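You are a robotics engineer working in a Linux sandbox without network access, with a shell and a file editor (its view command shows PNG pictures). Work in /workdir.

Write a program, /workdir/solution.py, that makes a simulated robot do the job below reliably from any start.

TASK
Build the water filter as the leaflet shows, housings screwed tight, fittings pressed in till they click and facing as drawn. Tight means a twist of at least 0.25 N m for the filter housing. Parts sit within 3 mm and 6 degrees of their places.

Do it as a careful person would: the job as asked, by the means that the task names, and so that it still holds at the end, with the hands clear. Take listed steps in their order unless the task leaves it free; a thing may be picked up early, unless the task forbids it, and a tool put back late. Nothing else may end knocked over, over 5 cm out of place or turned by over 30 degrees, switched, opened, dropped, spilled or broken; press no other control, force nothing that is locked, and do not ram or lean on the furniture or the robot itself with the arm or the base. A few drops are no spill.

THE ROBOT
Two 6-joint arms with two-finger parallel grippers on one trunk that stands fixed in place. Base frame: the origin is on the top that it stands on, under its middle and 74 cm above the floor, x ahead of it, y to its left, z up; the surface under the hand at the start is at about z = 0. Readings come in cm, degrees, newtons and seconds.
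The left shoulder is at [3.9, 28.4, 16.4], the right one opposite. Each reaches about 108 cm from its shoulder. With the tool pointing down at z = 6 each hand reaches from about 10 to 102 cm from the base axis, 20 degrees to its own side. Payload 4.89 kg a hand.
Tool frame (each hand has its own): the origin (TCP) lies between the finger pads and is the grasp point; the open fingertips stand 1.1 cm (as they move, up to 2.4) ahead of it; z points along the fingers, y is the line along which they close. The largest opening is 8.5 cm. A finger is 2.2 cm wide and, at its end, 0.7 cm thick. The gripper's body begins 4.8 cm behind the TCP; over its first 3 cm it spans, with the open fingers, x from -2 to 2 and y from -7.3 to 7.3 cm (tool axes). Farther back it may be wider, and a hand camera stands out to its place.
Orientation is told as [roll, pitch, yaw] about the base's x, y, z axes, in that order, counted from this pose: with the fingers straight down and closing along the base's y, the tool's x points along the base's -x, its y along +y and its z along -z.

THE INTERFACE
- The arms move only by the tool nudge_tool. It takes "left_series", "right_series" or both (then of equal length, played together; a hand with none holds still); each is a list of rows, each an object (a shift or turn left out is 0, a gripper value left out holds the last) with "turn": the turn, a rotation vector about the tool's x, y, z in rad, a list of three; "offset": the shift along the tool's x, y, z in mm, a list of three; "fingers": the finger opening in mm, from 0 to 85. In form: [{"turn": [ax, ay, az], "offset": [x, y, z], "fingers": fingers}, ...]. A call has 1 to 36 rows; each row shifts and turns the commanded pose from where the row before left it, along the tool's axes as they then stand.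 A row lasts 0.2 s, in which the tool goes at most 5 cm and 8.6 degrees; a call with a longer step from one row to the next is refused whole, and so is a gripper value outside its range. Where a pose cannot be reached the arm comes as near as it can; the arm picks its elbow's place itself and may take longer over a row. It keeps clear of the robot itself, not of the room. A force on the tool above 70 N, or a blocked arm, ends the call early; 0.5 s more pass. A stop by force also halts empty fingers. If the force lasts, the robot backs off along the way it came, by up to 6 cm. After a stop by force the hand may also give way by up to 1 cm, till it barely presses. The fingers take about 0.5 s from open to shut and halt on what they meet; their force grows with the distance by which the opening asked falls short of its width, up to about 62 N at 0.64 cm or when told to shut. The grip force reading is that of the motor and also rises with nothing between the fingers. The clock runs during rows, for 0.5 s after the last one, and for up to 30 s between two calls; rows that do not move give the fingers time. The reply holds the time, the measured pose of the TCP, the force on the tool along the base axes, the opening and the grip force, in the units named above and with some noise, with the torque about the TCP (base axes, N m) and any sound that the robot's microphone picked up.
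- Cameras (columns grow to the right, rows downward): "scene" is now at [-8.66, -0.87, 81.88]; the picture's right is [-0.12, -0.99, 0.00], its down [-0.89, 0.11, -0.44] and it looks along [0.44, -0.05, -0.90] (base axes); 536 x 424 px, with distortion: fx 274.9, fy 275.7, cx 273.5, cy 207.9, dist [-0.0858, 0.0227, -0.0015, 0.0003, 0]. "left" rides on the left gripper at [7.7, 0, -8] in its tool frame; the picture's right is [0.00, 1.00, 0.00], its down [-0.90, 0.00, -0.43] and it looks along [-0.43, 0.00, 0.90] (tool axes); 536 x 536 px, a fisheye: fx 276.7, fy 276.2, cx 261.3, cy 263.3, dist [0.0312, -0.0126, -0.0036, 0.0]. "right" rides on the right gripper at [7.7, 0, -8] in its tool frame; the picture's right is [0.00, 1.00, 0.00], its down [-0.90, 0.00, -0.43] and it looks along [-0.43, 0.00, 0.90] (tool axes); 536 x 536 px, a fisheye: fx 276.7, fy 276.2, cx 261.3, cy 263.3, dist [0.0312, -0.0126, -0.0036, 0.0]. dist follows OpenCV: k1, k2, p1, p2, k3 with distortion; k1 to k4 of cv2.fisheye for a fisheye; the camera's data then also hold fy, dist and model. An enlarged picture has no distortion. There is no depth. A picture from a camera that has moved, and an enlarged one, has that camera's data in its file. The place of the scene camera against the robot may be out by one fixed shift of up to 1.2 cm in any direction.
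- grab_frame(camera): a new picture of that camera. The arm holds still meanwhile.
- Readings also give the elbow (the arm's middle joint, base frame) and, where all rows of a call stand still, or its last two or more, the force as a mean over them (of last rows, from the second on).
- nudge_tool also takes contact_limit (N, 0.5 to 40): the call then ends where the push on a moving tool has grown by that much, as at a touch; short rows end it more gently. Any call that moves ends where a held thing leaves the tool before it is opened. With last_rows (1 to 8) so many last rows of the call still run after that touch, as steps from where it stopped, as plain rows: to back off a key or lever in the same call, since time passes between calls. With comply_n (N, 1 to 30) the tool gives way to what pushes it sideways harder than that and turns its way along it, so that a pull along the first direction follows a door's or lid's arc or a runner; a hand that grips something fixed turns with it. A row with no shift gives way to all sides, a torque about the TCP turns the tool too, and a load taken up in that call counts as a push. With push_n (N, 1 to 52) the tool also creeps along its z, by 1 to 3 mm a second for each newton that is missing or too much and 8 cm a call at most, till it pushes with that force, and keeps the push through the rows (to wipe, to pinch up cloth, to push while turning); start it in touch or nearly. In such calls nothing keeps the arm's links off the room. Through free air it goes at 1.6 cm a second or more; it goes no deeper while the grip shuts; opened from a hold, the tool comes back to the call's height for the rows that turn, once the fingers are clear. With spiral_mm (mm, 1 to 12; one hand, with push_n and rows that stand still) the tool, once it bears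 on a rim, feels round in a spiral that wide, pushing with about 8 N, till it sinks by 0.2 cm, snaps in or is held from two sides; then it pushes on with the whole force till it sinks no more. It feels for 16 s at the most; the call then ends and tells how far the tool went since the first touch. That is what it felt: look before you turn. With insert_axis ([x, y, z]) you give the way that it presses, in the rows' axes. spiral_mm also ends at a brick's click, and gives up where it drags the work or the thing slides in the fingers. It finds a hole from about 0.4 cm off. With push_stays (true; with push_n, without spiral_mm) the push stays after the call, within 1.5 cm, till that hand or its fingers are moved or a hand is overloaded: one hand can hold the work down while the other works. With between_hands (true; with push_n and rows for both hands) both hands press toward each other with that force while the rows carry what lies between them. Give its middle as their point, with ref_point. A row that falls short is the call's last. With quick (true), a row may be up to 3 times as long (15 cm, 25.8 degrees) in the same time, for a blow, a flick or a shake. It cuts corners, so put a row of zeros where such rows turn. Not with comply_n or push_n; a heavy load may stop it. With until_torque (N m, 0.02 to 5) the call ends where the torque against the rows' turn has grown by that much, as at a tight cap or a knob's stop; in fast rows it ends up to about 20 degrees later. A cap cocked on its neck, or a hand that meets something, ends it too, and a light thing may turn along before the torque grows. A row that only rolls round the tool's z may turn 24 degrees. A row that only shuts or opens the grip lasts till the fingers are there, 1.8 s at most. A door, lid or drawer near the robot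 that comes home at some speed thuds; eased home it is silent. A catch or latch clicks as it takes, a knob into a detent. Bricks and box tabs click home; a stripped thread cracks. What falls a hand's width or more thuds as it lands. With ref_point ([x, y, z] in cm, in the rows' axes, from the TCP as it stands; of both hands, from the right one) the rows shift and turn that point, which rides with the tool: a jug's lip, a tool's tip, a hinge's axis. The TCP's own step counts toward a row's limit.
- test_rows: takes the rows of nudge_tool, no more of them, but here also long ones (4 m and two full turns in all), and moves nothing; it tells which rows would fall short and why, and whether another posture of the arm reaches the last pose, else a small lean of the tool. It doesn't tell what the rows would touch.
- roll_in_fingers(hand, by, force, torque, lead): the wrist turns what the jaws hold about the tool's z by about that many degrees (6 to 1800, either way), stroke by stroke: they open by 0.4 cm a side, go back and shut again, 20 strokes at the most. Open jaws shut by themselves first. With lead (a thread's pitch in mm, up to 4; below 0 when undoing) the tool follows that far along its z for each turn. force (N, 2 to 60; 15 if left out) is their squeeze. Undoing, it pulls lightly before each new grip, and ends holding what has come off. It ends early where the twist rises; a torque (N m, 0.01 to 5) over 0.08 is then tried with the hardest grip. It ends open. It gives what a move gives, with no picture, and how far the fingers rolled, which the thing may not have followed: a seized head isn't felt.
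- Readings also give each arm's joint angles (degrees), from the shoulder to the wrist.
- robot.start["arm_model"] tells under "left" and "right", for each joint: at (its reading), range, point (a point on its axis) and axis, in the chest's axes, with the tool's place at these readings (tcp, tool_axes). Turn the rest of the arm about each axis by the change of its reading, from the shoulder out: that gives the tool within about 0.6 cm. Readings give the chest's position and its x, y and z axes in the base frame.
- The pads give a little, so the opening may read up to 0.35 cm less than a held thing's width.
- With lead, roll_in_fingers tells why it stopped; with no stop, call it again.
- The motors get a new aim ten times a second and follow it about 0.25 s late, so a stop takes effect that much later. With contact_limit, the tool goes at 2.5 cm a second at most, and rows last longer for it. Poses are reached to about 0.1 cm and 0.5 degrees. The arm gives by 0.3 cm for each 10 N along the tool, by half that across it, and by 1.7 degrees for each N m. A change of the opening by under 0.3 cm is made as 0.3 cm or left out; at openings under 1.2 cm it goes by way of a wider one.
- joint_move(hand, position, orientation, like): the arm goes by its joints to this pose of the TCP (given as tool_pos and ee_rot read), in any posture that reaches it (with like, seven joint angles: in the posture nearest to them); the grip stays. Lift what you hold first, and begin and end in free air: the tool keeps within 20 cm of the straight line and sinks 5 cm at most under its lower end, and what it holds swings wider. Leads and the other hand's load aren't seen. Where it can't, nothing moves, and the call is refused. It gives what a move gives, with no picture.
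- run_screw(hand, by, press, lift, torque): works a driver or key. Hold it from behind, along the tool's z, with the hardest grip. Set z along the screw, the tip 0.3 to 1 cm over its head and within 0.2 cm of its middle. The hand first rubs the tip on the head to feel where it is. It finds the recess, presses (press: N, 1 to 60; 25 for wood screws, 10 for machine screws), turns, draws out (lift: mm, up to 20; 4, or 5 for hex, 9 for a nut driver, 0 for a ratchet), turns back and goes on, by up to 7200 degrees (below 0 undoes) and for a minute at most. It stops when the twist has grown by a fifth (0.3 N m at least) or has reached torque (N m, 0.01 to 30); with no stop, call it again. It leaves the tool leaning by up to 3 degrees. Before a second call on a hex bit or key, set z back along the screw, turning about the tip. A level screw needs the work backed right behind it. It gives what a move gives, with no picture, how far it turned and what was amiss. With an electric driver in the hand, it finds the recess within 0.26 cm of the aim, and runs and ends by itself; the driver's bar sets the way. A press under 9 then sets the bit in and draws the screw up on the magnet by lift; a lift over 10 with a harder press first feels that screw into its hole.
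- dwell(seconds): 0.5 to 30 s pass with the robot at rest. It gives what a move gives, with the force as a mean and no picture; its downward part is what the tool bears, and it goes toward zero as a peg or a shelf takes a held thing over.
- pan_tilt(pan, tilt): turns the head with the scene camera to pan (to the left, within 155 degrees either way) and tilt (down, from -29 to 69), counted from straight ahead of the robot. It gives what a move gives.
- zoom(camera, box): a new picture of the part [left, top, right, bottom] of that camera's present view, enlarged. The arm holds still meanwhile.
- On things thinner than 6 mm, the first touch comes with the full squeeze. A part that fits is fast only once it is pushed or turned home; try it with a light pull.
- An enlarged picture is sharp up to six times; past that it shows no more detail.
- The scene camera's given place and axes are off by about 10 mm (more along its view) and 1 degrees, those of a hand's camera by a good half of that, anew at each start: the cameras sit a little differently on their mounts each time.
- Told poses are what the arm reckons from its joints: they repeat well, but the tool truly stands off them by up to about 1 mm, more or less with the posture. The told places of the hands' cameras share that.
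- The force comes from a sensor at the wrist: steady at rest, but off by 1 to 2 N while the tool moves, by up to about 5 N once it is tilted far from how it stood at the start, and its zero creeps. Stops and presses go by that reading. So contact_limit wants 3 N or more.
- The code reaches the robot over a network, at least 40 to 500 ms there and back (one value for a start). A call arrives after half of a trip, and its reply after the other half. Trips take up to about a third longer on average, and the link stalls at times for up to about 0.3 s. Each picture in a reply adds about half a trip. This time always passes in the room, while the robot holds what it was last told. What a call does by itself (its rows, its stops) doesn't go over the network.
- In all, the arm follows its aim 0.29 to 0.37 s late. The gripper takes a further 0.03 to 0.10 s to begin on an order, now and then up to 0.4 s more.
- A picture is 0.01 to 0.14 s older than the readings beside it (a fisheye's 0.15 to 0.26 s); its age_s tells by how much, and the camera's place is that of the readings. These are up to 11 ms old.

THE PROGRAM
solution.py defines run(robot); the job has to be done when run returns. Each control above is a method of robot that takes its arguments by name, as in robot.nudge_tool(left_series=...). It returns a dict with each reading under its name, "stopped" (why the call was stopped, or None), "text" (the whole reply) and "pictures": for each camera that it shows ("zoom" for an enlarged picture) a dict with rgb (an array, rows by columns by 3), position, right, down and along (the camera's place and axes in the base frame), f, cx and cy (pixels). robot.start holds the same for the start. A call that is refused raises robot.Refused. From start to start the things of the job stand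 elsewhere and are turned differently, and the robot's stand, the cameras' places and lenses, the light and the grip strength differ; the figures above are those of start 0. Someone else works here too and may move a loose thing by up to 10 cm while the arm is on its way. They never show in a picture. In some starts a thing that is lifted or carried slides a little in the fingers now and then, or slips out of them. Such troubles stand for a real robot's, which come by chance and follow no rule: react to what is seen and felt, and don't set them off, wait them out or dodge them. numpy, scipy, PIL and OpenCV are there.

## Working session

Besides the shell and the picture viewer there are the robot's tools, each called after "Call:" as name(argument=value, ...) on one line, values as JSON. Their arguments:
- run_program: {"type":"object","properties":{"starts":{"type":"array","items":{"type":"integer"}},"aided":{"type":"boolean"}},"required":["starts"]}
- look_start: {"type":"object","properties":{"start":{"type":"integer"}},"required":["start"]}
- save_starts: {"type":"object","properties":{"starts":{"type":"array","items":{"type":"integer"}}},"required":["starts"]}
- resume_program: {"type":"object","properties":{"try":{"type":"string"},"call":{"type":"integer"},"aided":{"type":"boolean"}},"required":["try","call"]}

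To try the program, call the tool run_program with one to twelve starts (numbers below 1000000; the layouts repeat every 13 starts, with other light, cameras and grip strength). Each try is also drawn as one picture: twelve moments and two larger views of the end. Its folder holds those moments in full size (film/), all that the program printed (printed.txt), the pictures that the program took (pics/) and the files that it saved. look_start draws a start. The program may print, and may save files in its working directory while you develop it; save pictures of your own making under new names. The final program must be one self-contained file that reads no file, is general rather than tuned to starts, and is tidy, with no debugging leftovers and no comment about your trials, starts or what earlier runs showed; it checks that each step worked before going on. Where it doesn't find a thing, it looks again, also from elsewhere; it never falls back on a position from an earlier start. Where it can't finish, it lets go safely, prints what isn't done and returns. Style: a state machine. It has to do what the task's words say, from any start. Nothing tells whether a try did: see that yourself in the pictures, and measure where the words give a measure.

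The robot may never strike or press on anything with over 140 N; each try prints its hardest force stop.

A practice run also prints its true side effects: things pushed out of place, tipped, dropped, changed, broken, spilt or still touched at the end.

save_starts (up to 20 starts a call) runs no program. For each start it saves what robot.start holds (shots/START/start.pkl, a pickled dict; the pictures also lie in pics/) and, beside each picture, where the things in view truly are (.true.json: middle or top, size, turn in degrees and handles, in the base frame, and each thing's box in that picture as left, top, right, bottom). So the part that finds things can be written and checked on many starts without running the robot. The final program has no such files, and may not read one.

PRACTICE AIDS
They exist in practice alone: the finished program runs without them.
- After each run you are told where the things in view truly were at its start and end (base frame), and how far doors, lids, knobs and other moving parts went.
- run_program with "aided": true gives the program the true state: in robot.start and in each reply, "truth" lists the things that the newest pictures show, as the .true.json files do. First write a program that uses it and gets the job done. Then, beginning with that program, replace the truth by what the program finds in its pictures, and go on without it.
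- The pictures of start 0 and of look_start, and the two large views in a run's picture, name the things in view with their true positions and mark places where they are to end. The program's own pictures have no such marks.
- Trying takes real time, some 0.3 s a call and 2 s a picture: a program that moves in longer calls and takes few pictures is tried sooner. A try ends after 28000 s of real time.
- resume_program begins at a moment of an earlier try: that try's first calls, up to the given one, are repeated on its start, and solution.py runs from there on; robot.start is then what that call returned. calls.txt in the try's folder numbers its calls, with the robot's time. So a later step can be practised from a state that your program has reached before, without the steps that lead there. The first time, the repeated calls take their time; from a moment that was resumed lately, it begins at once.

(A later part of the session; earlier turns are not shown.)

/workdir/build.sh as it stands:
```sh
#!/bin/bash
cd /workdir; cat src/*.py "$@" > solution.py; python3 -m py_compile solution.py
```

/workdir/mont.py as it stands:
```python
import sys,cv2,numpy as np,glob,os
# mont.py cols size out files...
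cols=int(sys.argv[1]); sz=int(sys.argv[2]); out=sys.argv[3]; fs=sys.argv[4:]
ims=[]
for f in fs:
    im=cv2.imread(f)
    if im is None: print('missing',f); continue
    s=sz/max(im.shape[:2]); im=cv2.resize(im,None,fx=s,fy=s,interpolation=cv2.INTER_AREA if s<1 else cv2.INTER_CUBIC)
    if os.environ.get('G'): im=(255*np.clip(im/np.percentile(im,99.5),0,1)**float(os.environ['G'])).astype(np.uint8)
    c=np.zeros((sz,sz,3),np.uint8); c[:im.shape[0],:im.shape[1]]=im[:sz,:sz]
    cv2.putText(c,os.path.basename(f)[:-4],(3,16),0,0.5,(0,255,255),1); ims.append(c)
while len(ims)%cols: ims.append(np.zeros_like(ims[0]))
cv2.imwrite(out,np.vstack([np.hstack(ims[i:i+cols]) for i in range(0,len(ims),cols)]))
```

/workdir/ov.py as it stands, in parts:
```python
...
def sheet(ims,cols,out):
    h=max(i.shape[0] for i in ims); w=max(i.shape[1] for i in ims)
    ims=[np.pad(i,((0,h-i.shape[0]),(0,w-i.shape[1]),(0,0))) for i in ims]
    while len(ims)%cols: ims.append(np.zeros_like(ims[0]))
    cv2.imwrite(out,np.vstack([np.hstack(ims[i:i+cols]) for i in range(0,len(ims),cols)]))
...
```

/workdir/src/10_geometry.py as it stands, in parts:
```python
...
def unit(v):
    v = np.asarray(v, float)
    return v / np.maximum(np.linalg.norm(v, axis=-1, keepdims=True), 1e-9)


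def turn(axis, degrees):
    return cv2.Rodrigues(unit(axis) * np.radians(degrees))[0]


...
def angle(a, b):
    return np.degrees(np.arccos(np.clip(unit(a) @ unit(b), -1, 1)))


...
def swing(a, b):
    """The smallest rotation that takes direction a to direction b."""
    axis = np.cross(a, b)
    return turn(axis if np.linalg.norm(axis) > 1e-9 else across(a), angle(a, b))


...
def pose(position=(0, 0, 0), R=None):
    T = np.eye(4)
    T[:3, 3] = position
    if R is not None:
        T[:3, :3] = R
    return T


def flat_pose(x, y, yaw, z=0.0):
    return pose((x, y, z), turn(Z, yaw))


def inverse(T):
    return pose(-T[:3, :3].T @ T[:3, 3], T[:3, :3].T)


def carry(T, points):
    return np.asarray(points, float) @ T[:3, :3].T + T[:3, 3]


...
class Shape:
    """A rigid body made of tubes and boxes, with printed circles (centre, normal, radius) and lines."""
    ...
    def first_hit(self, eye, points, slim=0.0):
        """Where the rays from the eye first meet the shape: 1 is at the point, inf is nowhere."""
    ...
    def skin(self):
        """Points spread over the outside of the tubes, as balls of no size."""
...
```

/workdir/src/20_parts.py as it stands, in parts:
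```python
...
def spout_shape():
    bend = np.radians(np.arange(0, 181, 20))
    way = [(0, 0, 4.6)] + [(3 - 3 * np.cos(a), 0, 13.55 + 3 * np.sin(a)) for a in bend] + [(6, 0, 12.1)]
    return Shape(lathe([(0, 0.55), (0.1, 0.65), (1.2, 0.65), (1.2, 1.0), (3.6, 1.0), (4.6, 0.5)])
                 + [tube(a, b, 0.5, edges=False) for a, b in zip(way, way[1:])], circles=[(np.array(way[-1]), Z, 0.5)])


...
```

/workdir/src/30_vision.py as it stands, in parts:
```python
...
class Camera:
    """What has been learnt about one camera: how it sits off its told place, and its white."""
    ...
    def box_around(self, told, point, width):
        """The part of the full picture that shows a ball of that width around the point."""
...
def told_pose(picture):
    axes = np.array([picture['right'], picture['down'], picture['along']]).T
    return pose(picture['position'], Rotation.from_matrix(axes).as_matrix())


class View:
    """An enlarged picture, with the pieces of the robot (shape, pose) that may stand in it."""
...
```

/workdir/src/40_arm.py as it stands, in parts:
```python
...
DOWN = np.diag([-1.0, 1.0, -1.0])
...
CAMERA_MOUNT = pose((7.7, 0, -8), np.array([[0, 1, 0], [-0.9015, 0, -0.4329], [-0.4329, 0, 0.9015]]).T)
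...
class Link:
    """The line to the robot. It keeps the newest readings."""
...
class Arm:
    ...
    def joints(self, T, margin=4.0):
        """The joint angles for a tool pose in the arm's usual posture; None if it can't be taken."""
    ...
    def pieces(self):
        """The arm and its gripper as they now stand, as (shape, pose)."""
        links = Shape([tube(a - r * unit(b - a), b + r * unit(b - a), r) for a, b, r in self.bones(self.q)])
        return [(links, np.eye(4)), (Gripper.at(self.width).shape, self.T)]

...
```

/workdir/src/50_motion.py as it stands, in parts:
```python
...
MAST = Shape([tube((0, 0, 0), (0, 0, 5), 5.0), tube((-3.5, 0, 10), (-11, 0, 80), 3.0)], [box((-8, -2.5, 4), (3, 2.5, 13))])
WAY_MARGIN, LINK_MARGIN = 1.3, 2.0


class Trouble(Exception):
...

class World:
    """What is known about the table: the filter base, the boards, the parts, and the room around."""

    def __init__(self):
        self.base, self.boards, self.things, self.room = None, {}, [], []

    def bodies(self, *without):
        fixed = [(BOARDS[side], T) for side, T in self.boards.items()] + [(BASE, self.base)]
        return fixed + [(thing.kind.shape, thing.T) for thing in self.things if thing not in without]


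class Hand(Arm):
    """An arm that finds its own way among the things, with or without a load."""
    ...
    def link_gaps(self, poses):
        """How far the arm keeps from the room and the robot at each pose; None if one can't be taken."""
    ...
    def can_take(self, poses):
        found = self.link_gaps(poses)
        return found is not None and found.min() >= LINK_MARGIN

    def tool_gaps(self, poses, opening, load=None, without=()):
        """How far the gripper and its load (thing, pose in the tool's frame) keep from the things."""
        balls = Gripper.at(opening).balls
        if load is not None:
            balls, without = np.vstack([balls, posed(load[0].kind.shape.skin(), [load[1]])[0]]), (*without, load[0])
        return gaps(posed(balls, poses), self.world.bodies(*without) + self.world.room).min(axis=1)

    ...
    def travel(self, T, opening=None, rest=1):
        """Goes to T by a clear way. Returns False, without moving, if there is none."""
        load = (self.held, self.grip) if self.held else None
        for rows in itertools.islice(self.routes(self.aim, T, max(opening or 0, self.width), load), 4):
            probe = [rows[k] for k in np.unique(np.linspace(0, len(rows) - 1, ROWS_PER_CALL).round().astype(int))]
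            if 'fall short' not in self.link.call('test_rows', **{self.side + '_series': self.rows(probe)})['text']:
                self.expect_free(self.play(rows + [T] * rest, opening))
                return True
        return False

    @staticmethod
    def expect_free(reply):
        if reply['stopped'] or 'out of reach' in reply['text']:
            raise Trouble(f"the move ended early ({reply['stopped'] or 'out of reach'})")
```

Call:
run_program(starts=[11], aided=true)

```text
start 11: the program ran to its end; ended at 131 s after 76 calls; force stops 0; side effects: filter knob is still touched; picture: runs/021_start11/film.png
truly, at the start (base frame, cm): water filter base middle [23.9, -3.1, 2.5], turned 22.0 degrees; red gasket middle [24.2, 41.3, 2.1], turned -90.0 degrees; white filter cartridge middle [41.0, 35.8, 5.3], turned -121.0 degrees; blue cartridge plug middle [35.8, 37.2, 2.2], turned 176.0 degrees; red gasket middle [24.2, 33.5, 2.1], turned -90.0 degrees; black filter cartridge middle [40.8, 26.8, 5.3], turned 1.0 degrees; blue cartridge plug middle [40.3, 19.8, 1.2], turned 43.0 degrees; red gasket middle [24.2, 25.7, 2.1], turned -90.0 degrees; green filter cartridge middle [34.1, 24.2, 5.3], turned -97.0 degrees; blue cartridge plug middle [38.3, 46.5, 1.2], turned -67.0 degrees; spout collar middle [24.2, -38.0, 2.3], turned -90.0 degrees; filter housing middle [39.8, -22.1, 6.0], turned -90.0 degrees; filter housing middle [39.8, -30.5, 6.0], turned -90.0 degrees; filter housing middle [36.1, -39.8, 3.7], turned 91.0 degrees; inlet elbow middle [24.2, -23.4, 3.5], turned -90.0 degrees; pressure gauge middle [24.2, -30.5, 4.4], turned -90.0 degrees
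truly, at the end (base frame, cm): water filter base middle [23.8, -3.1, 2.5], turned 22.0 degrees; red gasket middle [24.2, 41.3, 2.1], turned -90.0 degrees; white filter cartridge middle [41.0, 35.8, 5.3], turned -121.0 degrees; blue cartridge plug middle [35.8, 37.2, 2.2], turned 176.0 degrees; red gasket middle [24.2, 33.5, 2.1], turned -90.0 degrees; black filter cartridge middle [40.8, 26.8, 5.3], turned 1.0 degrees; blue cartridge plug middle [40.3, 19.8, 1.2], turned 43.0 degrees; red gasket middle [24.2, 25.7, 2.1], turned -90.0 degrees; green filter cartridge middle [34.1, 24.2, 5.3], turned -97.0 degrees; blue cartridge plug middle [38.3, 46.5, 1.2], turned -67.0 degrees; spout collar middle [24.2, -38.0, 2.3], turned -90.0 degrees; filter housing middle [39.7, -22.1, 6.0], turned -90.0 degrees; filter housing middle [39.8, -30.5, 6.0], turned -90.0 degrees; filter housing middle [36.1, -39.8, 3.7], turned -90.0 degrees; inlet elbow middle [24.2, -23.5, 3.5], turned -90.0 degrees; pressure gauge middle [9.7, -6.1, 6.4], turned 22.0 degrees
ears again, or is held from two sides; the commanded pose is now the measured one ['the right tool went since the first touch', 'heard']
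  rest z -0.05 t 31.9 z9.06 F[-0.4 -0.1  1.8] T[ 0.37 -0.1  -0.06] w1.79 g55  []
  pull z 0.19 t 33.7 z9.30 F[ 1.   0.5 -8.2] T[ 0.34  0.17 -0.04] w1.79 g55  []
  pull z 0.25 t 35.2 z9.36 F[ 1.2  1.1 -7.9] T[ 0.12  0.04 -0.06] w1.79 g54  []
  pull z 0.33 t 36.7 z9.44 F[ 0.5  0.  -7.2] T[ 0.27  0.05 -0.01] w1.79 g54  []
  again z -0.05 t 39.3 z9.06 F[-1.4  0.   1.7] T[ 0.3  -0.1  -0.11] w1.79 g55 stopped in row 10 (right hand): the force on the tool changed by as much as was asked; the commanded pose now lies on the row's line, as far along as the tool got []
  twist z -0.05 t 40.9 z9.06 F[-3.7 -2.   1.4] T[ 0.32 -0.03  1.29] w1.85 g55  []
  back z -0.05 t 42.4 z9.06 F[-4.1 -1.3  0.2] T[ 0.34 -0.04 -0.27] w1.79 g55  []
spout yaw 90 gap 0.80
[ 31.45 -23.5    1.  ] tilt 0.0 yaw -87.6 0.65
 close z14.91 F[0.1 0.8 1.1] T[-0.08 -0.02  0.01] w1.01 g55 
 lift z17.97 F[-0.2  0.7 -0.5] T[-0.09 -0.01  0.  ] w1.01 g55 
spouth shift [-0.04  0.   -0.03] turn [-0.3  -0.31 -0.11] [0.63 0.89]
spoutr part [0. 0. 0.] [-0.  0. -0.] 0.36 base [-0.19 -0.01  0.  ] 0.74 rel [ 0.22 -0.09  1.58]
  touch z 0.04 t 78.7 z17.34 F[0.1 1.2 0.2] T[ 0.01 -0.08  0.04] w1.01 g55  []
  spiral z -0.22 t 96.2 z17.08 F[0.6 6.6 5.9] T[ 0.49 -0.18  0.02] w1.01 g54 the right tool went since the first touch: [0.05, -0.27, 0.05] ['the right tool went since the first touch']
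  rest z -0.22 t 97.5 z17.08 F[0.7 6.5 6.1] T[ 0.46 -0.17  0.01] w1.01 g55  []
  pull z -0.10 t 99.3 z17.20 F[ 1.9  5.1 -1.5] T[ 0.42 -0.09 -0.01] w1.01 g54  []
  pull z -0.10 t 100.8 z17.20 F[2.2 6.3 0.8] T[ 0.62 -0.07  0.  ] w1.01 g55  []
  pull z -0.10 t 102.3 z17.20 F[1.9 6.1 1. ] T[ 0.62 -0.12  0.01] w1.01 g55  []
  again z -0.40 t 105.0 z16.90 F[-3.   2.2  2.3] T[-0.03 -0.14 -0.01] w1.01 g55 heard: snap | stopped in row 10 (right hand): the force on the tool changed by as much as was asked; the commanded pose now lies on the row's line, as far along as the tool got ['heard']
  twist z -0.40 t 106.5 z16.90 F[-3.8  3.1  2. ] T[-0.09  0.15  0.23] w1.01 g55  []
  back z -0.40 t 108.1 z16.90 F[-3.5  3.3  1.1] T[-0.01  0.08 -0.16] w1.01 g55  []
knob yaw 0 gap 0.75
[ 28.08 -22.84   1.  ] tilt 0.0 yaw 0.0 0.74
 close z3.96 F[0.1 0.6 0.6] T[-0.08  0.03  0.  ] w2.55 g55 
 lift z7.01 F[-0.1  0.1  0.5] T[ 0.   -0.03  0.  ] w2.55 g55 
knobh shift [-0.12  0.11  0.02] turn [-0.42 -2.25 -0.02] [0.64 0.84]
```

```bash
cd /workdir && head -16 runs/021_start11/printed.txt | cut -c1-420; cd runs/021_start11; G=0.7 python3 ../../mont.py 4 380 ../../v/a.png gaugep.png gaugeh.png gauger.png gaugeu.png spv180.png spv230.png spoutr.png spw270.png
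```

```text
elbow yaw 90.0 gap 0.03
TROUBLE elbow Trouble('no way [ 24.2  -24.44   8.95] tilt 180.0 yaw -90.0')
gauge yaw 90.0 gap 0.07
[ 24.07 -30.44   1.35] tilt 0.1 yaw -179.5 0.73
 close z7.07 F[0.3 0.3 0.6] T[-0.04  0.04  0.03] w1.79 g54 
 lift z10.06 F[ 0.   0.3 -0.6] T[-0.02  0.01 -0.01] w1.79 g55 
gaugeh shift [-0.12 -0.03  0.01] turn [1.69 1.19 1.14] [0.66 0.81]
gauger part [-0.06  0.01 -0.01] [-0.05  0.05  0.01] 0.85 base [-0.01 -0.08  0.01] 0.50 rel [-0.01  0.02  1.44]
  touch z 1.16 t 25.3 z10.27 F[0.1 0.4 1.8] T[-0.01  0.02  0.02] w1.79 g54 stopped in row 3 (right hand): the force on the tool changed by as much as was asked; the commanded pose now lies on the row's line, as far along as the tool got []
  spiral z -0.05 t 30.6 z9.06 F[-0.3 -0.4  2.9] T[ 0.38 -0.08 -0.01] w1.79 g55 the right tool went since the first touch: [-0.49, -0.2, -1.21] | heard: snap | stopped in row 2 (right hand): it sank and bears again, or is held from two sides; the commanded pose is now the measured one ['the right tool went since the first touch', 'heard']
  rest z -0.05 t 31.9 z9.06 F[-0.4 -0.1  1.8] T[ 0.37 -0.1  -0.06] w1.79 g55  []
  pull z 0.19 t 33.7 z9.30 F[ 1.   0.5 -8.2] T[ 0.34  0.17 -0.04] w1.79 g55  []
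  pull z 0.25 t 35.2 z9.36 F[ 1.2  1.1 -7.9] T[ 0.12  0.04 -0.06] w1.79 g54  []
  pull z 0.33 t 36.7 z9.44 F[ 0.5  0.  -7.2] T[ 0.27  0.05 -0.01] w1.79 g54  []
  again z -0.05 t 39.3 z9.06 F[-1.4  0.   1.7] T[ 0.3  -0.1  -0.11] w1.79 g55 stopped in row 10 (right hand): the force on the tool changed by as much as was asked; the commanded pose now lies on the row's line, as far along as the tool got []
  twist z -0.05 t 40.9 z9.06 F[-3.7 -2.   1.4] T[ 0.32 -0.03  1.29] w1.85 g55  []
```

View /workdir/v/a.png

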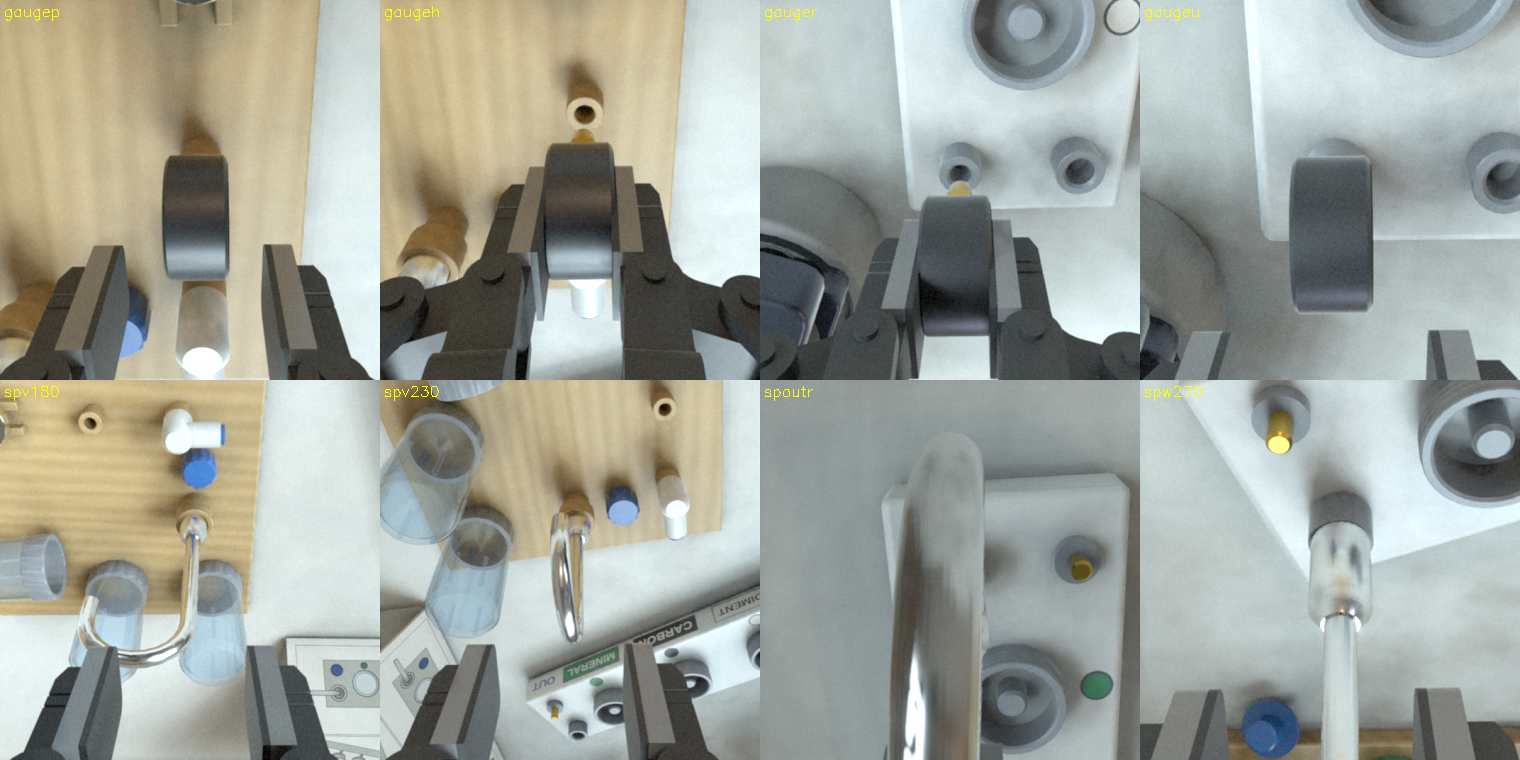

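```bash
cd /workdir
python3 - <<'EOF'
p='/workdir/src/20_parts.py'; s=open(p).read()
s=s.replace("(0.1, 0.65), (1.2, 0.65), (1.2, 1.0), (3.6, 1.0)","(0.1, 0.65), (1.6, 0.65), (1.6, 1.0), (3.6, 1.0)")
open(p,'w').write(s)
p='/workdir/src/50_motion.py'; s=open(p).read()
s=s.replace('''    @staticmethod
    def expect_free''','''    def picture(self, point, width):
        """An enlarged picture of what lies round the point."""
        box = self.camera.box_around(self.T @ CAMERA_MOUNT, point, width)
        reply = self.link.call('zoom', camera=self.side, box=box)
        return View(self.camera, reply['pictures']['zoom'], self.pieces() + self.other.pieces())

    def look(self, point, distance, width, earlier=(), subject=None):
        """Goes where the point shows from another side than in the earlier views, and takes a picture.

        With a subject (shape, pose, bodies around it), it prefers places from which little of that is hidden."""
        before, now, offers = [unit(point - view.eye) for view in earlier], self.q, []
        for lean, count in ((0, 1), (18, 6), (34, 12)):
            for azimuth in np.arange(count) * 360 / count:
                sight = turn(Z, azimuth) @ turn(Y, lean) @ -Z
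                eye = point - distance * sight
                worth = min([angle(sight, old) for old in before] + [45]) if before else -0.5 * lean
                if subject:
                    worth += 70 * share_in_sight(eye, *subject)
                for roll in range(0, 360, 45):
                    R = turn(Z, roll) @ DOWN
                    R = swing(R @ CLEAR_SIGHT, sight) @ R
                    T = pose(eye - R @ CAMERA_MOUNT[:3, 3], R)
                    q = self.joints(T, 10)
                    if q is not None:
                        offers.append((0.1 * np.abs(q - now).max() + 0.1 * angle(R[:, 2], -Z) - worth, len(offers), T))
        for _, _, T in sorted(offers):
            if self.tool_gaps([T], self.width)[0] > 2.5 and self.can_take([T]) and self.travel(T, rest=2):
                return self.picture(point, width)
        return None

    @staticmethod
    def expect_free''')
s=s.replace('''WAY_MARGIN, LINK_MARGIN = 1.3, 2.0
''','''WAY_MARGIN, LINK_MARGIN = 1.3, 2.0
CLEAR_SIGHT = turn(Y, -12) @ Z
''')
s=s.replace('''class World:''','''def share_in_sight(eye, shape, T, bodies):
    points = carry(T, shape.skin()[::max(1, len(shape.skin()) // 24), :3])
    hidden = np.zeros(len(points), bool)
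    for other, place in bodies:
        back = inverse(place)
        hidden |= other.first_hit(carry(back, eye), carry(back, points)) < 0.98
    return 1 - hidden.mean()


class World:''')
open(p,'w').write(s)
EOF
cat > exp/e15.py <<'EOF'
import pickle,time
def run(robot):
    t0=time.time(); log=[]; w=World(); link=Link(robot); hands={h:Hand(link,h,w) for h in('left','right')}
    hands['left'].other=hands['right']; hands['right'].other=hands['left']
    call=link.call
    def logged(tool,**k):
        r=call(tool,**k)
        if tool=='zoom': log.append(dict(cam=k['camera'],box=k['box'],pic=r['pictures']['zoom'],tag=tag[0],readings={k:v for k,v in link.readings.items() if k not in('pictures','truth')}))
        return r
    link.call=logged; tag=['scene']
    TT=robot.start['truth']; b=[t for t in TT if 'base' in t['name']][0]; w.base=flat_pose(*b['centre'][:2],b['yaw'])
    g=sorted([t['centre'] for t in TT if 'gasket' in t['name']],key=lambda c:c[1])[1]
    c=[t['centre'] for t in TT if 'collar' in t['name']]; c=c[0] if c else [29.2,-45,0]
    zones={'left':np.array([g[0]+10,g[1],2]),'right':np.array([c[0]+10,c[1]+7.5,2])}
    w.room=[(Shape(boxes=[box((56,-60,0),(90,60,12)),box((61,-60,0),(90,60,28)),box((73,-60,0),(90,60,100)),box((-50,max(g[1]+27,56),0),(100,90,100)),box((5,-60,0),(60,60,19))]),np.eye(4))]
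    sp=robot.start['pictures']['scene']; cam=Camera('scene',sp)
    for p,wd in(((30,0,2),56),((38,32,1),56),((38,-32,1),56),((62,0,12),80)): link.call('zoom',camera='scene',box=cam.box_around(told_pose(sp),np.array(p,float),wd))
    for h,a in hands.items():
        a.travel(pose([42,30*a.outward,40],DOWN),5)
    for h,a in hands.items():
        vs=[]; tag[0]='base'
        for k in range(3): vs.append(a.look(carry(w.base,[0,0,3]),42,40,vs))
        tag[0]='pad'; a.picture(carry(a.T,[0,0,.5]),10); vs=[]; tag[0]='zone'
        for k in range(3): vs.append(a.look(zones[h],46,44,vs))
        a.travel(pose([42,36*a.outward,40],DOWN))
    st={k:v for k,v in robot.start.items()}
    pickle.dump(dict(start=st,log=log),open('log.pkl','wb')); print('real',round(time.time()-t0))
EOF
./build.sh exp/e15.py
```

```text
(no output)
```

Call:
run_program(starts=[13,14], aided=true)

```text
start 13: the program ran to its end; ended at 63 s after 50 calls; force stops 0; side effects: none; picture: runs/022_start13/film.png
truly, at the start (base frame, cm): water filter base middle [28.4, -3.1, 2.5], turned 160.0 degrees; red gasket middle [29.2, 36.3, 2.1], turned -90.0 degrees; white filter cartridge middle [44.5, 31.3, 5.3], turned 170.0 degrees; blue cartridge plug middle [50.1, 38.8, 1.4], turned 22.0 degrees; red gasket middle [29.2, 28.5, 2.1], turned -90.0 degrees; black filter cartridge middle [35.3, 30.7, 5.3], turned -177.0 degrees; blue cartridge plug middle [36.7, 24.6, 2.2], turned -139.0 degrees; red gasket middle [29.2, 20.7, 2.1], turned -90.0 degrees; green filter cartridge middle [39.7, 36.6, 5.3], turned 101.0 degrees; blue cartridge plug middle [39.3, 18.1, 2.2], turned -30.0 degrees; spout collar middle [29.2, -43.0, 2.3], turned -90.0 degrees; filter housing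 middle [44.8, -27.1, 6.0], turned -90.0 degrees; filter housing middle [44.8, -35.5, 6.0], turned -90.0 degrees; filter housing middle [46.2, -45.3, 3.7], turned 91.0 degrees; inlet elbow middle [35.5, -22.5, 1.4], turned 94.0 degrees; pressure gauge middle [31.1, -27.9, 1.9], turned 57.0 degrees
truly, at the end (base frame, cm): water filter base middle [28.4, -3.1, 2.5], turned 160.0 degrees; red gasket middle [29.2, 36.3, 2.1], turned -90.0 degrees; white filter cartridge middle [44.5, 31.3, 5.3], turned 170.0 degrees; blue cartridge plug middle [50.1, 38.8, 1.4], turned 22.0 degrees; red gasket middle [29.2, 28.5, 2.1], turned -90.0 degrees; black filter cartridge middle [35.3, 30.7, 5.3], turned -177.0 degrees; blue cartridge plug middle [36.7, 24.6, 2.2], turned -139.0 degrees; red gasket middle [29.2, 20.7, 2.1], turned -90.0 degrees; green filter cartridge middle [39.7, 36.6, 5.3], turned 101.0 degrees; blue cartridge plug middle [39.3, 18.1, 2.2], turned -30.0 degrees; spout collar middle [29.2, -43.0, 2.3], turned -90.0 degrees; filter housing middle [44.8, -27.1, 6.0], turned -90.0 degrees; filter housing middle [44.8, -35.5, 6.0], turned -90.0 degrees; filter housing middle [46.2, -45.3, 3.7], turned 91.0 degrees; inlet elbow middle [35.5, -22.5, 1.4], turned 94.0 degrees; pressure gauge middle [31.1, -27.9, 1.9], turned 57.0 degrees
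real 63

start 14: the program ran to its end; ended at 70 s after 50 calls; force stops 0; side effects: none; picture: runs/022_start14/film.png
truly, at the start (base frame, cm): water filter base middle [31.8, -1.1, 2.5], turned -142.0 degrees; red gasket middle [29.2, 36.3, 2.1], turned -90.0 degrees; white filter cartridge middle [44.5, 28.5, 5.3], turned -90.0 degrees; blue cartridge plug middle [36.8, 36.3, 2.4], turned -90.0 degrees; red gasket middle [29.2, 28.5, 2.1], turned -90.0 degrees; black filter cartridge middle [44.8, 23.1, 5.3], turned -48.0 degrees; blue cartridge plug middle [50.9, 32.5, 1.2], turned -146.0 degrees; red gasket middle [29.2, 20.7, 2.1], turned -90.0 degrees; green filter cartridge middle [42.3, 37.7, 5.3], turned 35.0 degrees; blue cartridge plug middle [36.8, 20.7, 2.4], turned -90.0 degrees; spout collar middle [29.0, -42.6, 2.3], turned -83.0 degrees; filter housing middle [43.5, -27.3, 3.7], turned -108.0 degrees; filter housing middle [41.4, -35.7, 3.7], turned -172.0 degrees; filter housing middle [48.6, -45.2, 3.6], turned -83.0 degrees; inlet elbow middle [48.2, -33.9, 1.9], turned 75.0 degrees; pressure gauge middle [31.1, -37.6, 1.9], turned -127.0 degrees
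truly, at the end (base frame, cm): water filter base middle [31.8, -1.1, 2.5], turned -142.0 degrees; red gasket middle [29.2, 36.3, 2.1], turned -90.0 degrees; white filter cartridge middle [44.5, 28.5, 5.3], turned -90.0 degrees; blue cartridge plug middle [36.8, 36.3, 2.4], turned -90.0 degrees; red gasket middle [29.2, 28.5, 2.1], turned -90.0 degrees; black filter cartridge middle [44.8, 23.1, 5.3], turned -48.0 degrees; blue cartridge plug middle [50.9, 32.5, 1.2], turned -146.0 degrees; red gasket middle [29.2, 20.7, 2.1], turned -90.0 degrees; green filter cartridge middle [42.3, 37.7, 5.3], turned 35.0 degrees; blue cartridge plug middle [36.8, 20.7, 2.4], turned -90.0 degrees; spout collar middle [29.0, -42.6, 2.3], turned -83.0 degrees; filter housing middle [43.5, -27.3, 3.7], turned -108.0 degrees; filter housing middle [41.4, -35.7, 3.7], turned -172.0 degrees; filter housing middle [48.6, -45.2, 3.6], turned -83.0 degrees; inlet elbow middle [48.2, -33.9, 1.9], turned 75.0 degrees; pressure gauge middle [31.1, -37.6, 1.9], turned -127.0 degrees
real 68
```

```bash
cd /workdir; ls runs | tail -2; cat > sv.py <<'EOF'
from ov import *
D=pickle.load(open(glob.glob('runs/*_start%s/log.pkl'%sys.argv[1])[-1],'rb')); ims=[]
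for e in D['log']:
    if e['tag']=='pad' or (len(sys.argv)>2 and e['tag'] not in sys.argv[2:]): continue
    im=e['pic']['rgb'][...,::-1]; im=(255*np.clip(im/np.percentile(im,99.7),0,1)**.7).astype(np.uint8); ims.append(cv2.resize(im,None,fx=.7,fy=.7,interpolation=cv2.INTER_AREA)); print(e['tag'],e['cam'],e['box'],im.shape,np.round(e['pic']['position']),round(e['pic']['f']),e['readings']['time_s'])
sheet(ims,4,'v/a.png')
EOF
python3 sv.py 14
```

```text
022_start13
022_start14
scene scene [180, 144, 330, 294] (421, 536, 3) [-8. -1. 82.] 656 0.0
scene scene [90, 134, 242, 287] (421, 536, 3) [-8. -1. 82.] 623 0.0
scene scene [267, 119, 409, 261] (421, 536, 3) [-8. -1. 82.] 685 0.0
scene scene [141, 23, 347, 229] (421, 536, 3) [-8. -1. 82.] 461 0.0
base left [136, 70, 386, 321] (536, 536, 3) [32. -1. 45.] 460 15.7
base left [135, 71, 385, 321] (536, 536, 3) [ 8. -1. 38.] 461 18.6
base left [137, 71, 387, 321] (536, 536, 3) [ 20. -21.  38.] 461 22.8
zone left [135, 70, 386, 321] (536, 536, 3) [26.  6. 40.] 458 26.6
zone left [135, 71, 386, 322] (536, 536, 3) [32. 16. 46.] 458 31.3
zone left [136, 71, 387, 322] (536, 536, 3) [39.  3. 40.] 458 35.0
base right [135, 72, 385, 322] (536, 536, 3) [32. -1. 45.] 462 48.3
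base right [135, 72, 385, 321] (536, 536, 3) [ 12. -13.  38.] 462 51.2
base right [135, 71, 385, 321] (536, 536, 3) [12. 11. 38.] 461 54.7
zone right [134, 70, 386, 321] (536, 536, 3) [ 26. -13.  40.] 455 58.5
zone right [135, 71, 386, 322] (536, 536, 3) [ 13. -35.  40.] 458 61.9
zone right [136, 71, 386, 322] (536, 536, 3) [ 17. -22.  40.] 461 64.7
```

View /workdir/v/a.png

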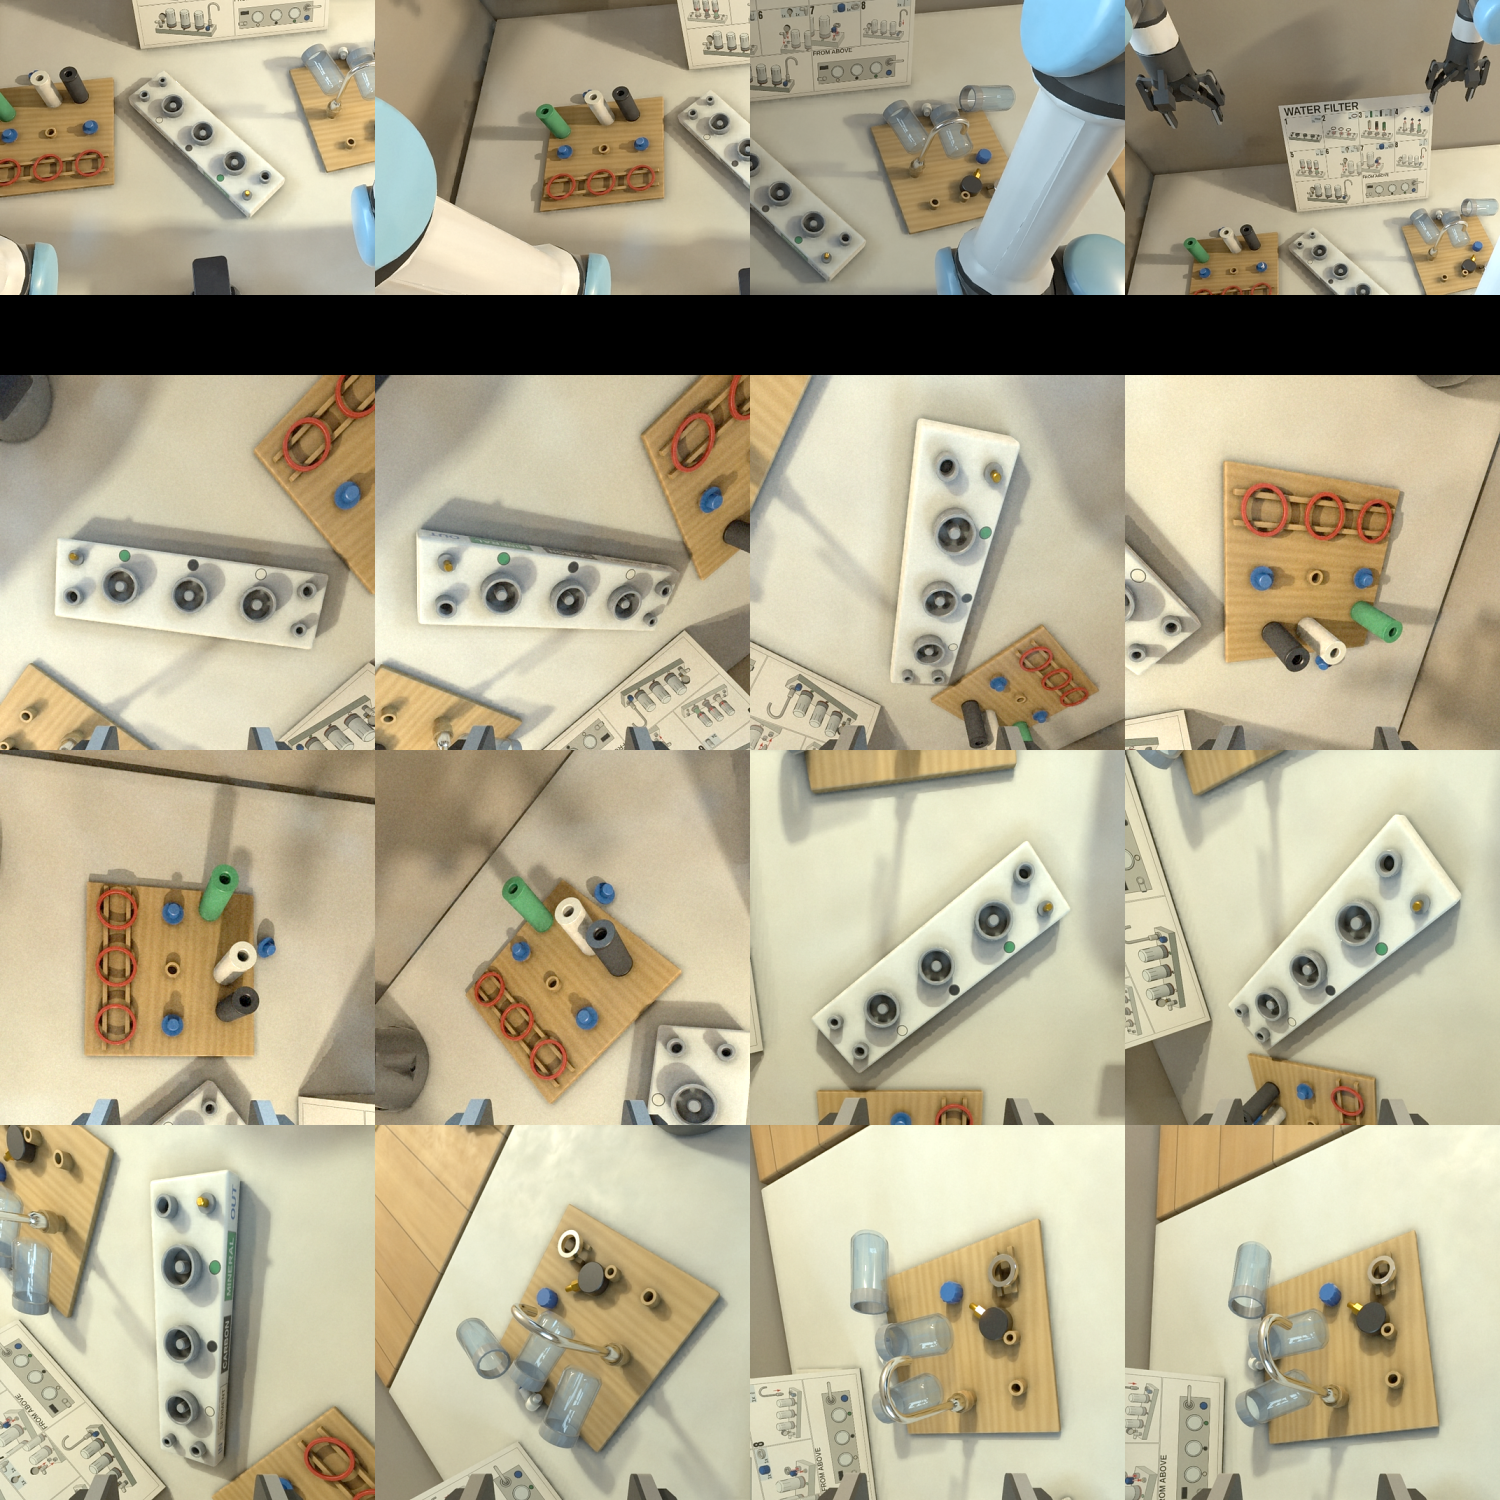

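```bash
cd /workdir && cat > t2.py <<'EOF'
from ov import *
import types
D=pickle.load(open('runs/022_start14/log.pkl','rb')); st=D['start']
w=World(); link=Link(types.SimpleNamespace(start=st)); H={h:Hand(link,h,w) for h in('left','right')}; H['left'].other=H['right']; H['right'].other=H['left']
link.readings=[e for e in D['log'] if e['tag']=='zone'][0]['readings']; w.base=flat_pose(31.8,-1,-142); a=H['left']; print(a.limits, a.q)
w.room=[(Shape(boxes=[box((56,-60,0),(90,60,12)),box((61,-60,0),(90,60,28)),box((73,-60,0),(90,60,100)),box((-50,56,0),(100,90,100)),box((5,-60,0),(60,60,19))]),np.eye(4))]
point=np.array([39.2,28.5,2])
for lean,count in((0,1),(18,6),(34,12)):
  for az in np.arange(count)*360/count:
    sight=turn(Z,az)@turn(Y,lean)@-Z; eye=point-46*sight; s=''
    for roll in range(0,360,45):
        R=turn(Z,roll)@DOWN; R=swing(R@CLEAR_SIGHT,sight)@R; T=pose(eye-R@CAMERA_MOUNT[:3,3],R); q=a.joints(T,10)
        s+='   --    ' if q is None else ' %4.1f/%3.0f'%(a.link_gaps([T])[0],q[0])
    print(lean,az,eye.round(0),s)
EOF
python3 t2.py
```

```text
[[-170.  170.]
 [ -95.  112.]
 [   2.  164.]
 [ -66.  273.]
 [-170.  170.]
 [-175.  175.]] [ 42.8   0.1  91.   73.8 113.9  52.7]
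0 0.0 [39. 28. 48.]  -7.0/  0 -8.6/-11 -8.6/-19 -8.6/-18   --     -3.2/ 16 -2.9/ 17 -4.5/ 10
18 0.0 [53. 28. 46.]  -7.0/  0 -8.6/ -8 -8.6/-12 -8.6/-10   --     -4.7/ 10 -4.2/ 12 -5.2/  8
18 60.0 [46. 41. 46.]  -8.6/-17 -8.6/-26 -8.9/-35 -8.6/-38 -8.6/-30 -8.6/-15 -8.6/ -8 -8.6/-10
18 120.0 [32. 41. 46.]  -8.6/-27 -8.6/-41 -8.6/-57 -8.6/-76   --     -8.6/-34 -8.6/-14 -8.6/-17
18 180.0 [25. 28. 46.]  -7.0/  0 -8.6/-21   --       --       --     -8.8/ 35 -3.8/ 31 -2.9/ 18
18 240.0 [32. 16. 46.]  -1.5/ 23 -3.4/ 15 -4.0/ 13 -1.7/ 24 -5.1/ 41 -0.1/ 47  2.3/ 42  0.6/ 33
18 300.0 [46. 16. 46.]  -3.2/ 16 -4.8/  9 -5.2/  7 -3.8/ 14 -1.2/ 25  0.2/ 32 -0.3/ 30 -2.0/ 24
34 0.0 [65. 28. 40.]  -12.7/  0 -10.6/ -6 -8.6/ -9 -8.6/ -7   --     -5.3/  7 -4.8/  9 -10.6/  6
34 30.0 [61. 41. 40.]  -9.5/-12 -10.4/-20 -12.6/-25 -9.3/-25 -8.6/-19 -8.6/-10 -8.4/ -6 -8.6/ -7
34 60.0 [52. 51. 40.]  -13.0/-26 -18.9/-34 -20.4/-41 -16.3/-45 -10.3/-40   --     -8.6/-22 -8.6/-21
34 90.0 [39. 54. 40.]  -14.4/-40 -19.5/-48 -20.0/-59 -16.9/-68 -10.2/-68   --     -8.6/-41 -8.8/-37
34 120.0 [26. 51. 40.]  -8.6/-56 -13.2/-66 -15.8/-81 -12.3/-101   --       --     -8.6/-73 -8.6/-55
34 150.0 [17. 41. 40.]    --       --       --       --       --       --       --       --    
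34 180.0 [13. 29. 40.]    --       --       --       --     -22.8/ 71 -21.5/ 70 -16.0/ 56 -9.8/ 35
34 210.0 [17. 16. 40.]  -4.4/ 43 -7.2/ 35 -12.0/ 38   --     -13.8/ 74 -4.8/ 72 -0.6/ 63 -1.5/ 53
34 240.0 [26.  6. 40.]   2.4/ 43  1.8/ 40 -2.2/ 43   --     -0.1/ 63  2.2/ 63  3.5/ 57  3.4/ 49
34 270.0 [39.  3. 40.]  -0.2/ 35  0.0/ 31  0.6/ 34   --      3.5/ 49  3.4/ 52  1.2/ 48  0.6/ 41
34 300.0 [52.  6. 40.]  -3.7/ 24 -3.4/ 20 -2.4/ 20 -0.9/ 26  0.4/ 34  0.4/ 38 -0.9/ 36 -2.7/ 30
34 330.0 [61. 16. 40.]  -9.5/ 12 -6.9/  7 -5.6/  6 -4.6/ 10 -2.9/ 18 -2.7/ 23 -3.8/ 23 -6.0/ 19
```

```bash
cd /workdir && sed -i 's/box((5,-60,0),(60,60,19))/box((23,-60,0),(60,60,19))/' exp/e15.py && sed -i 's/if before else -0.5 \* lean/if before else -lean/; s/offers.append((0.1 \* np.abs(q - now).max()/offers.append((0.07 * np.abs(q - now).max()/' src/50_motion.py && sed -i "s/    st={k:v for k,v in robot.start.items()}/    st=dict(robot.start)/; s/(((30,0,2),56),((38,32,1),56),((38,-32,1),56),((62,0,12),80))/(((30,0,2),66),((38,30,1),66),((38,-30,1),66),((62,0,12),90))/" exp/e15.py && ./build.sh exp/e15.py
```

```text
(no output)
```

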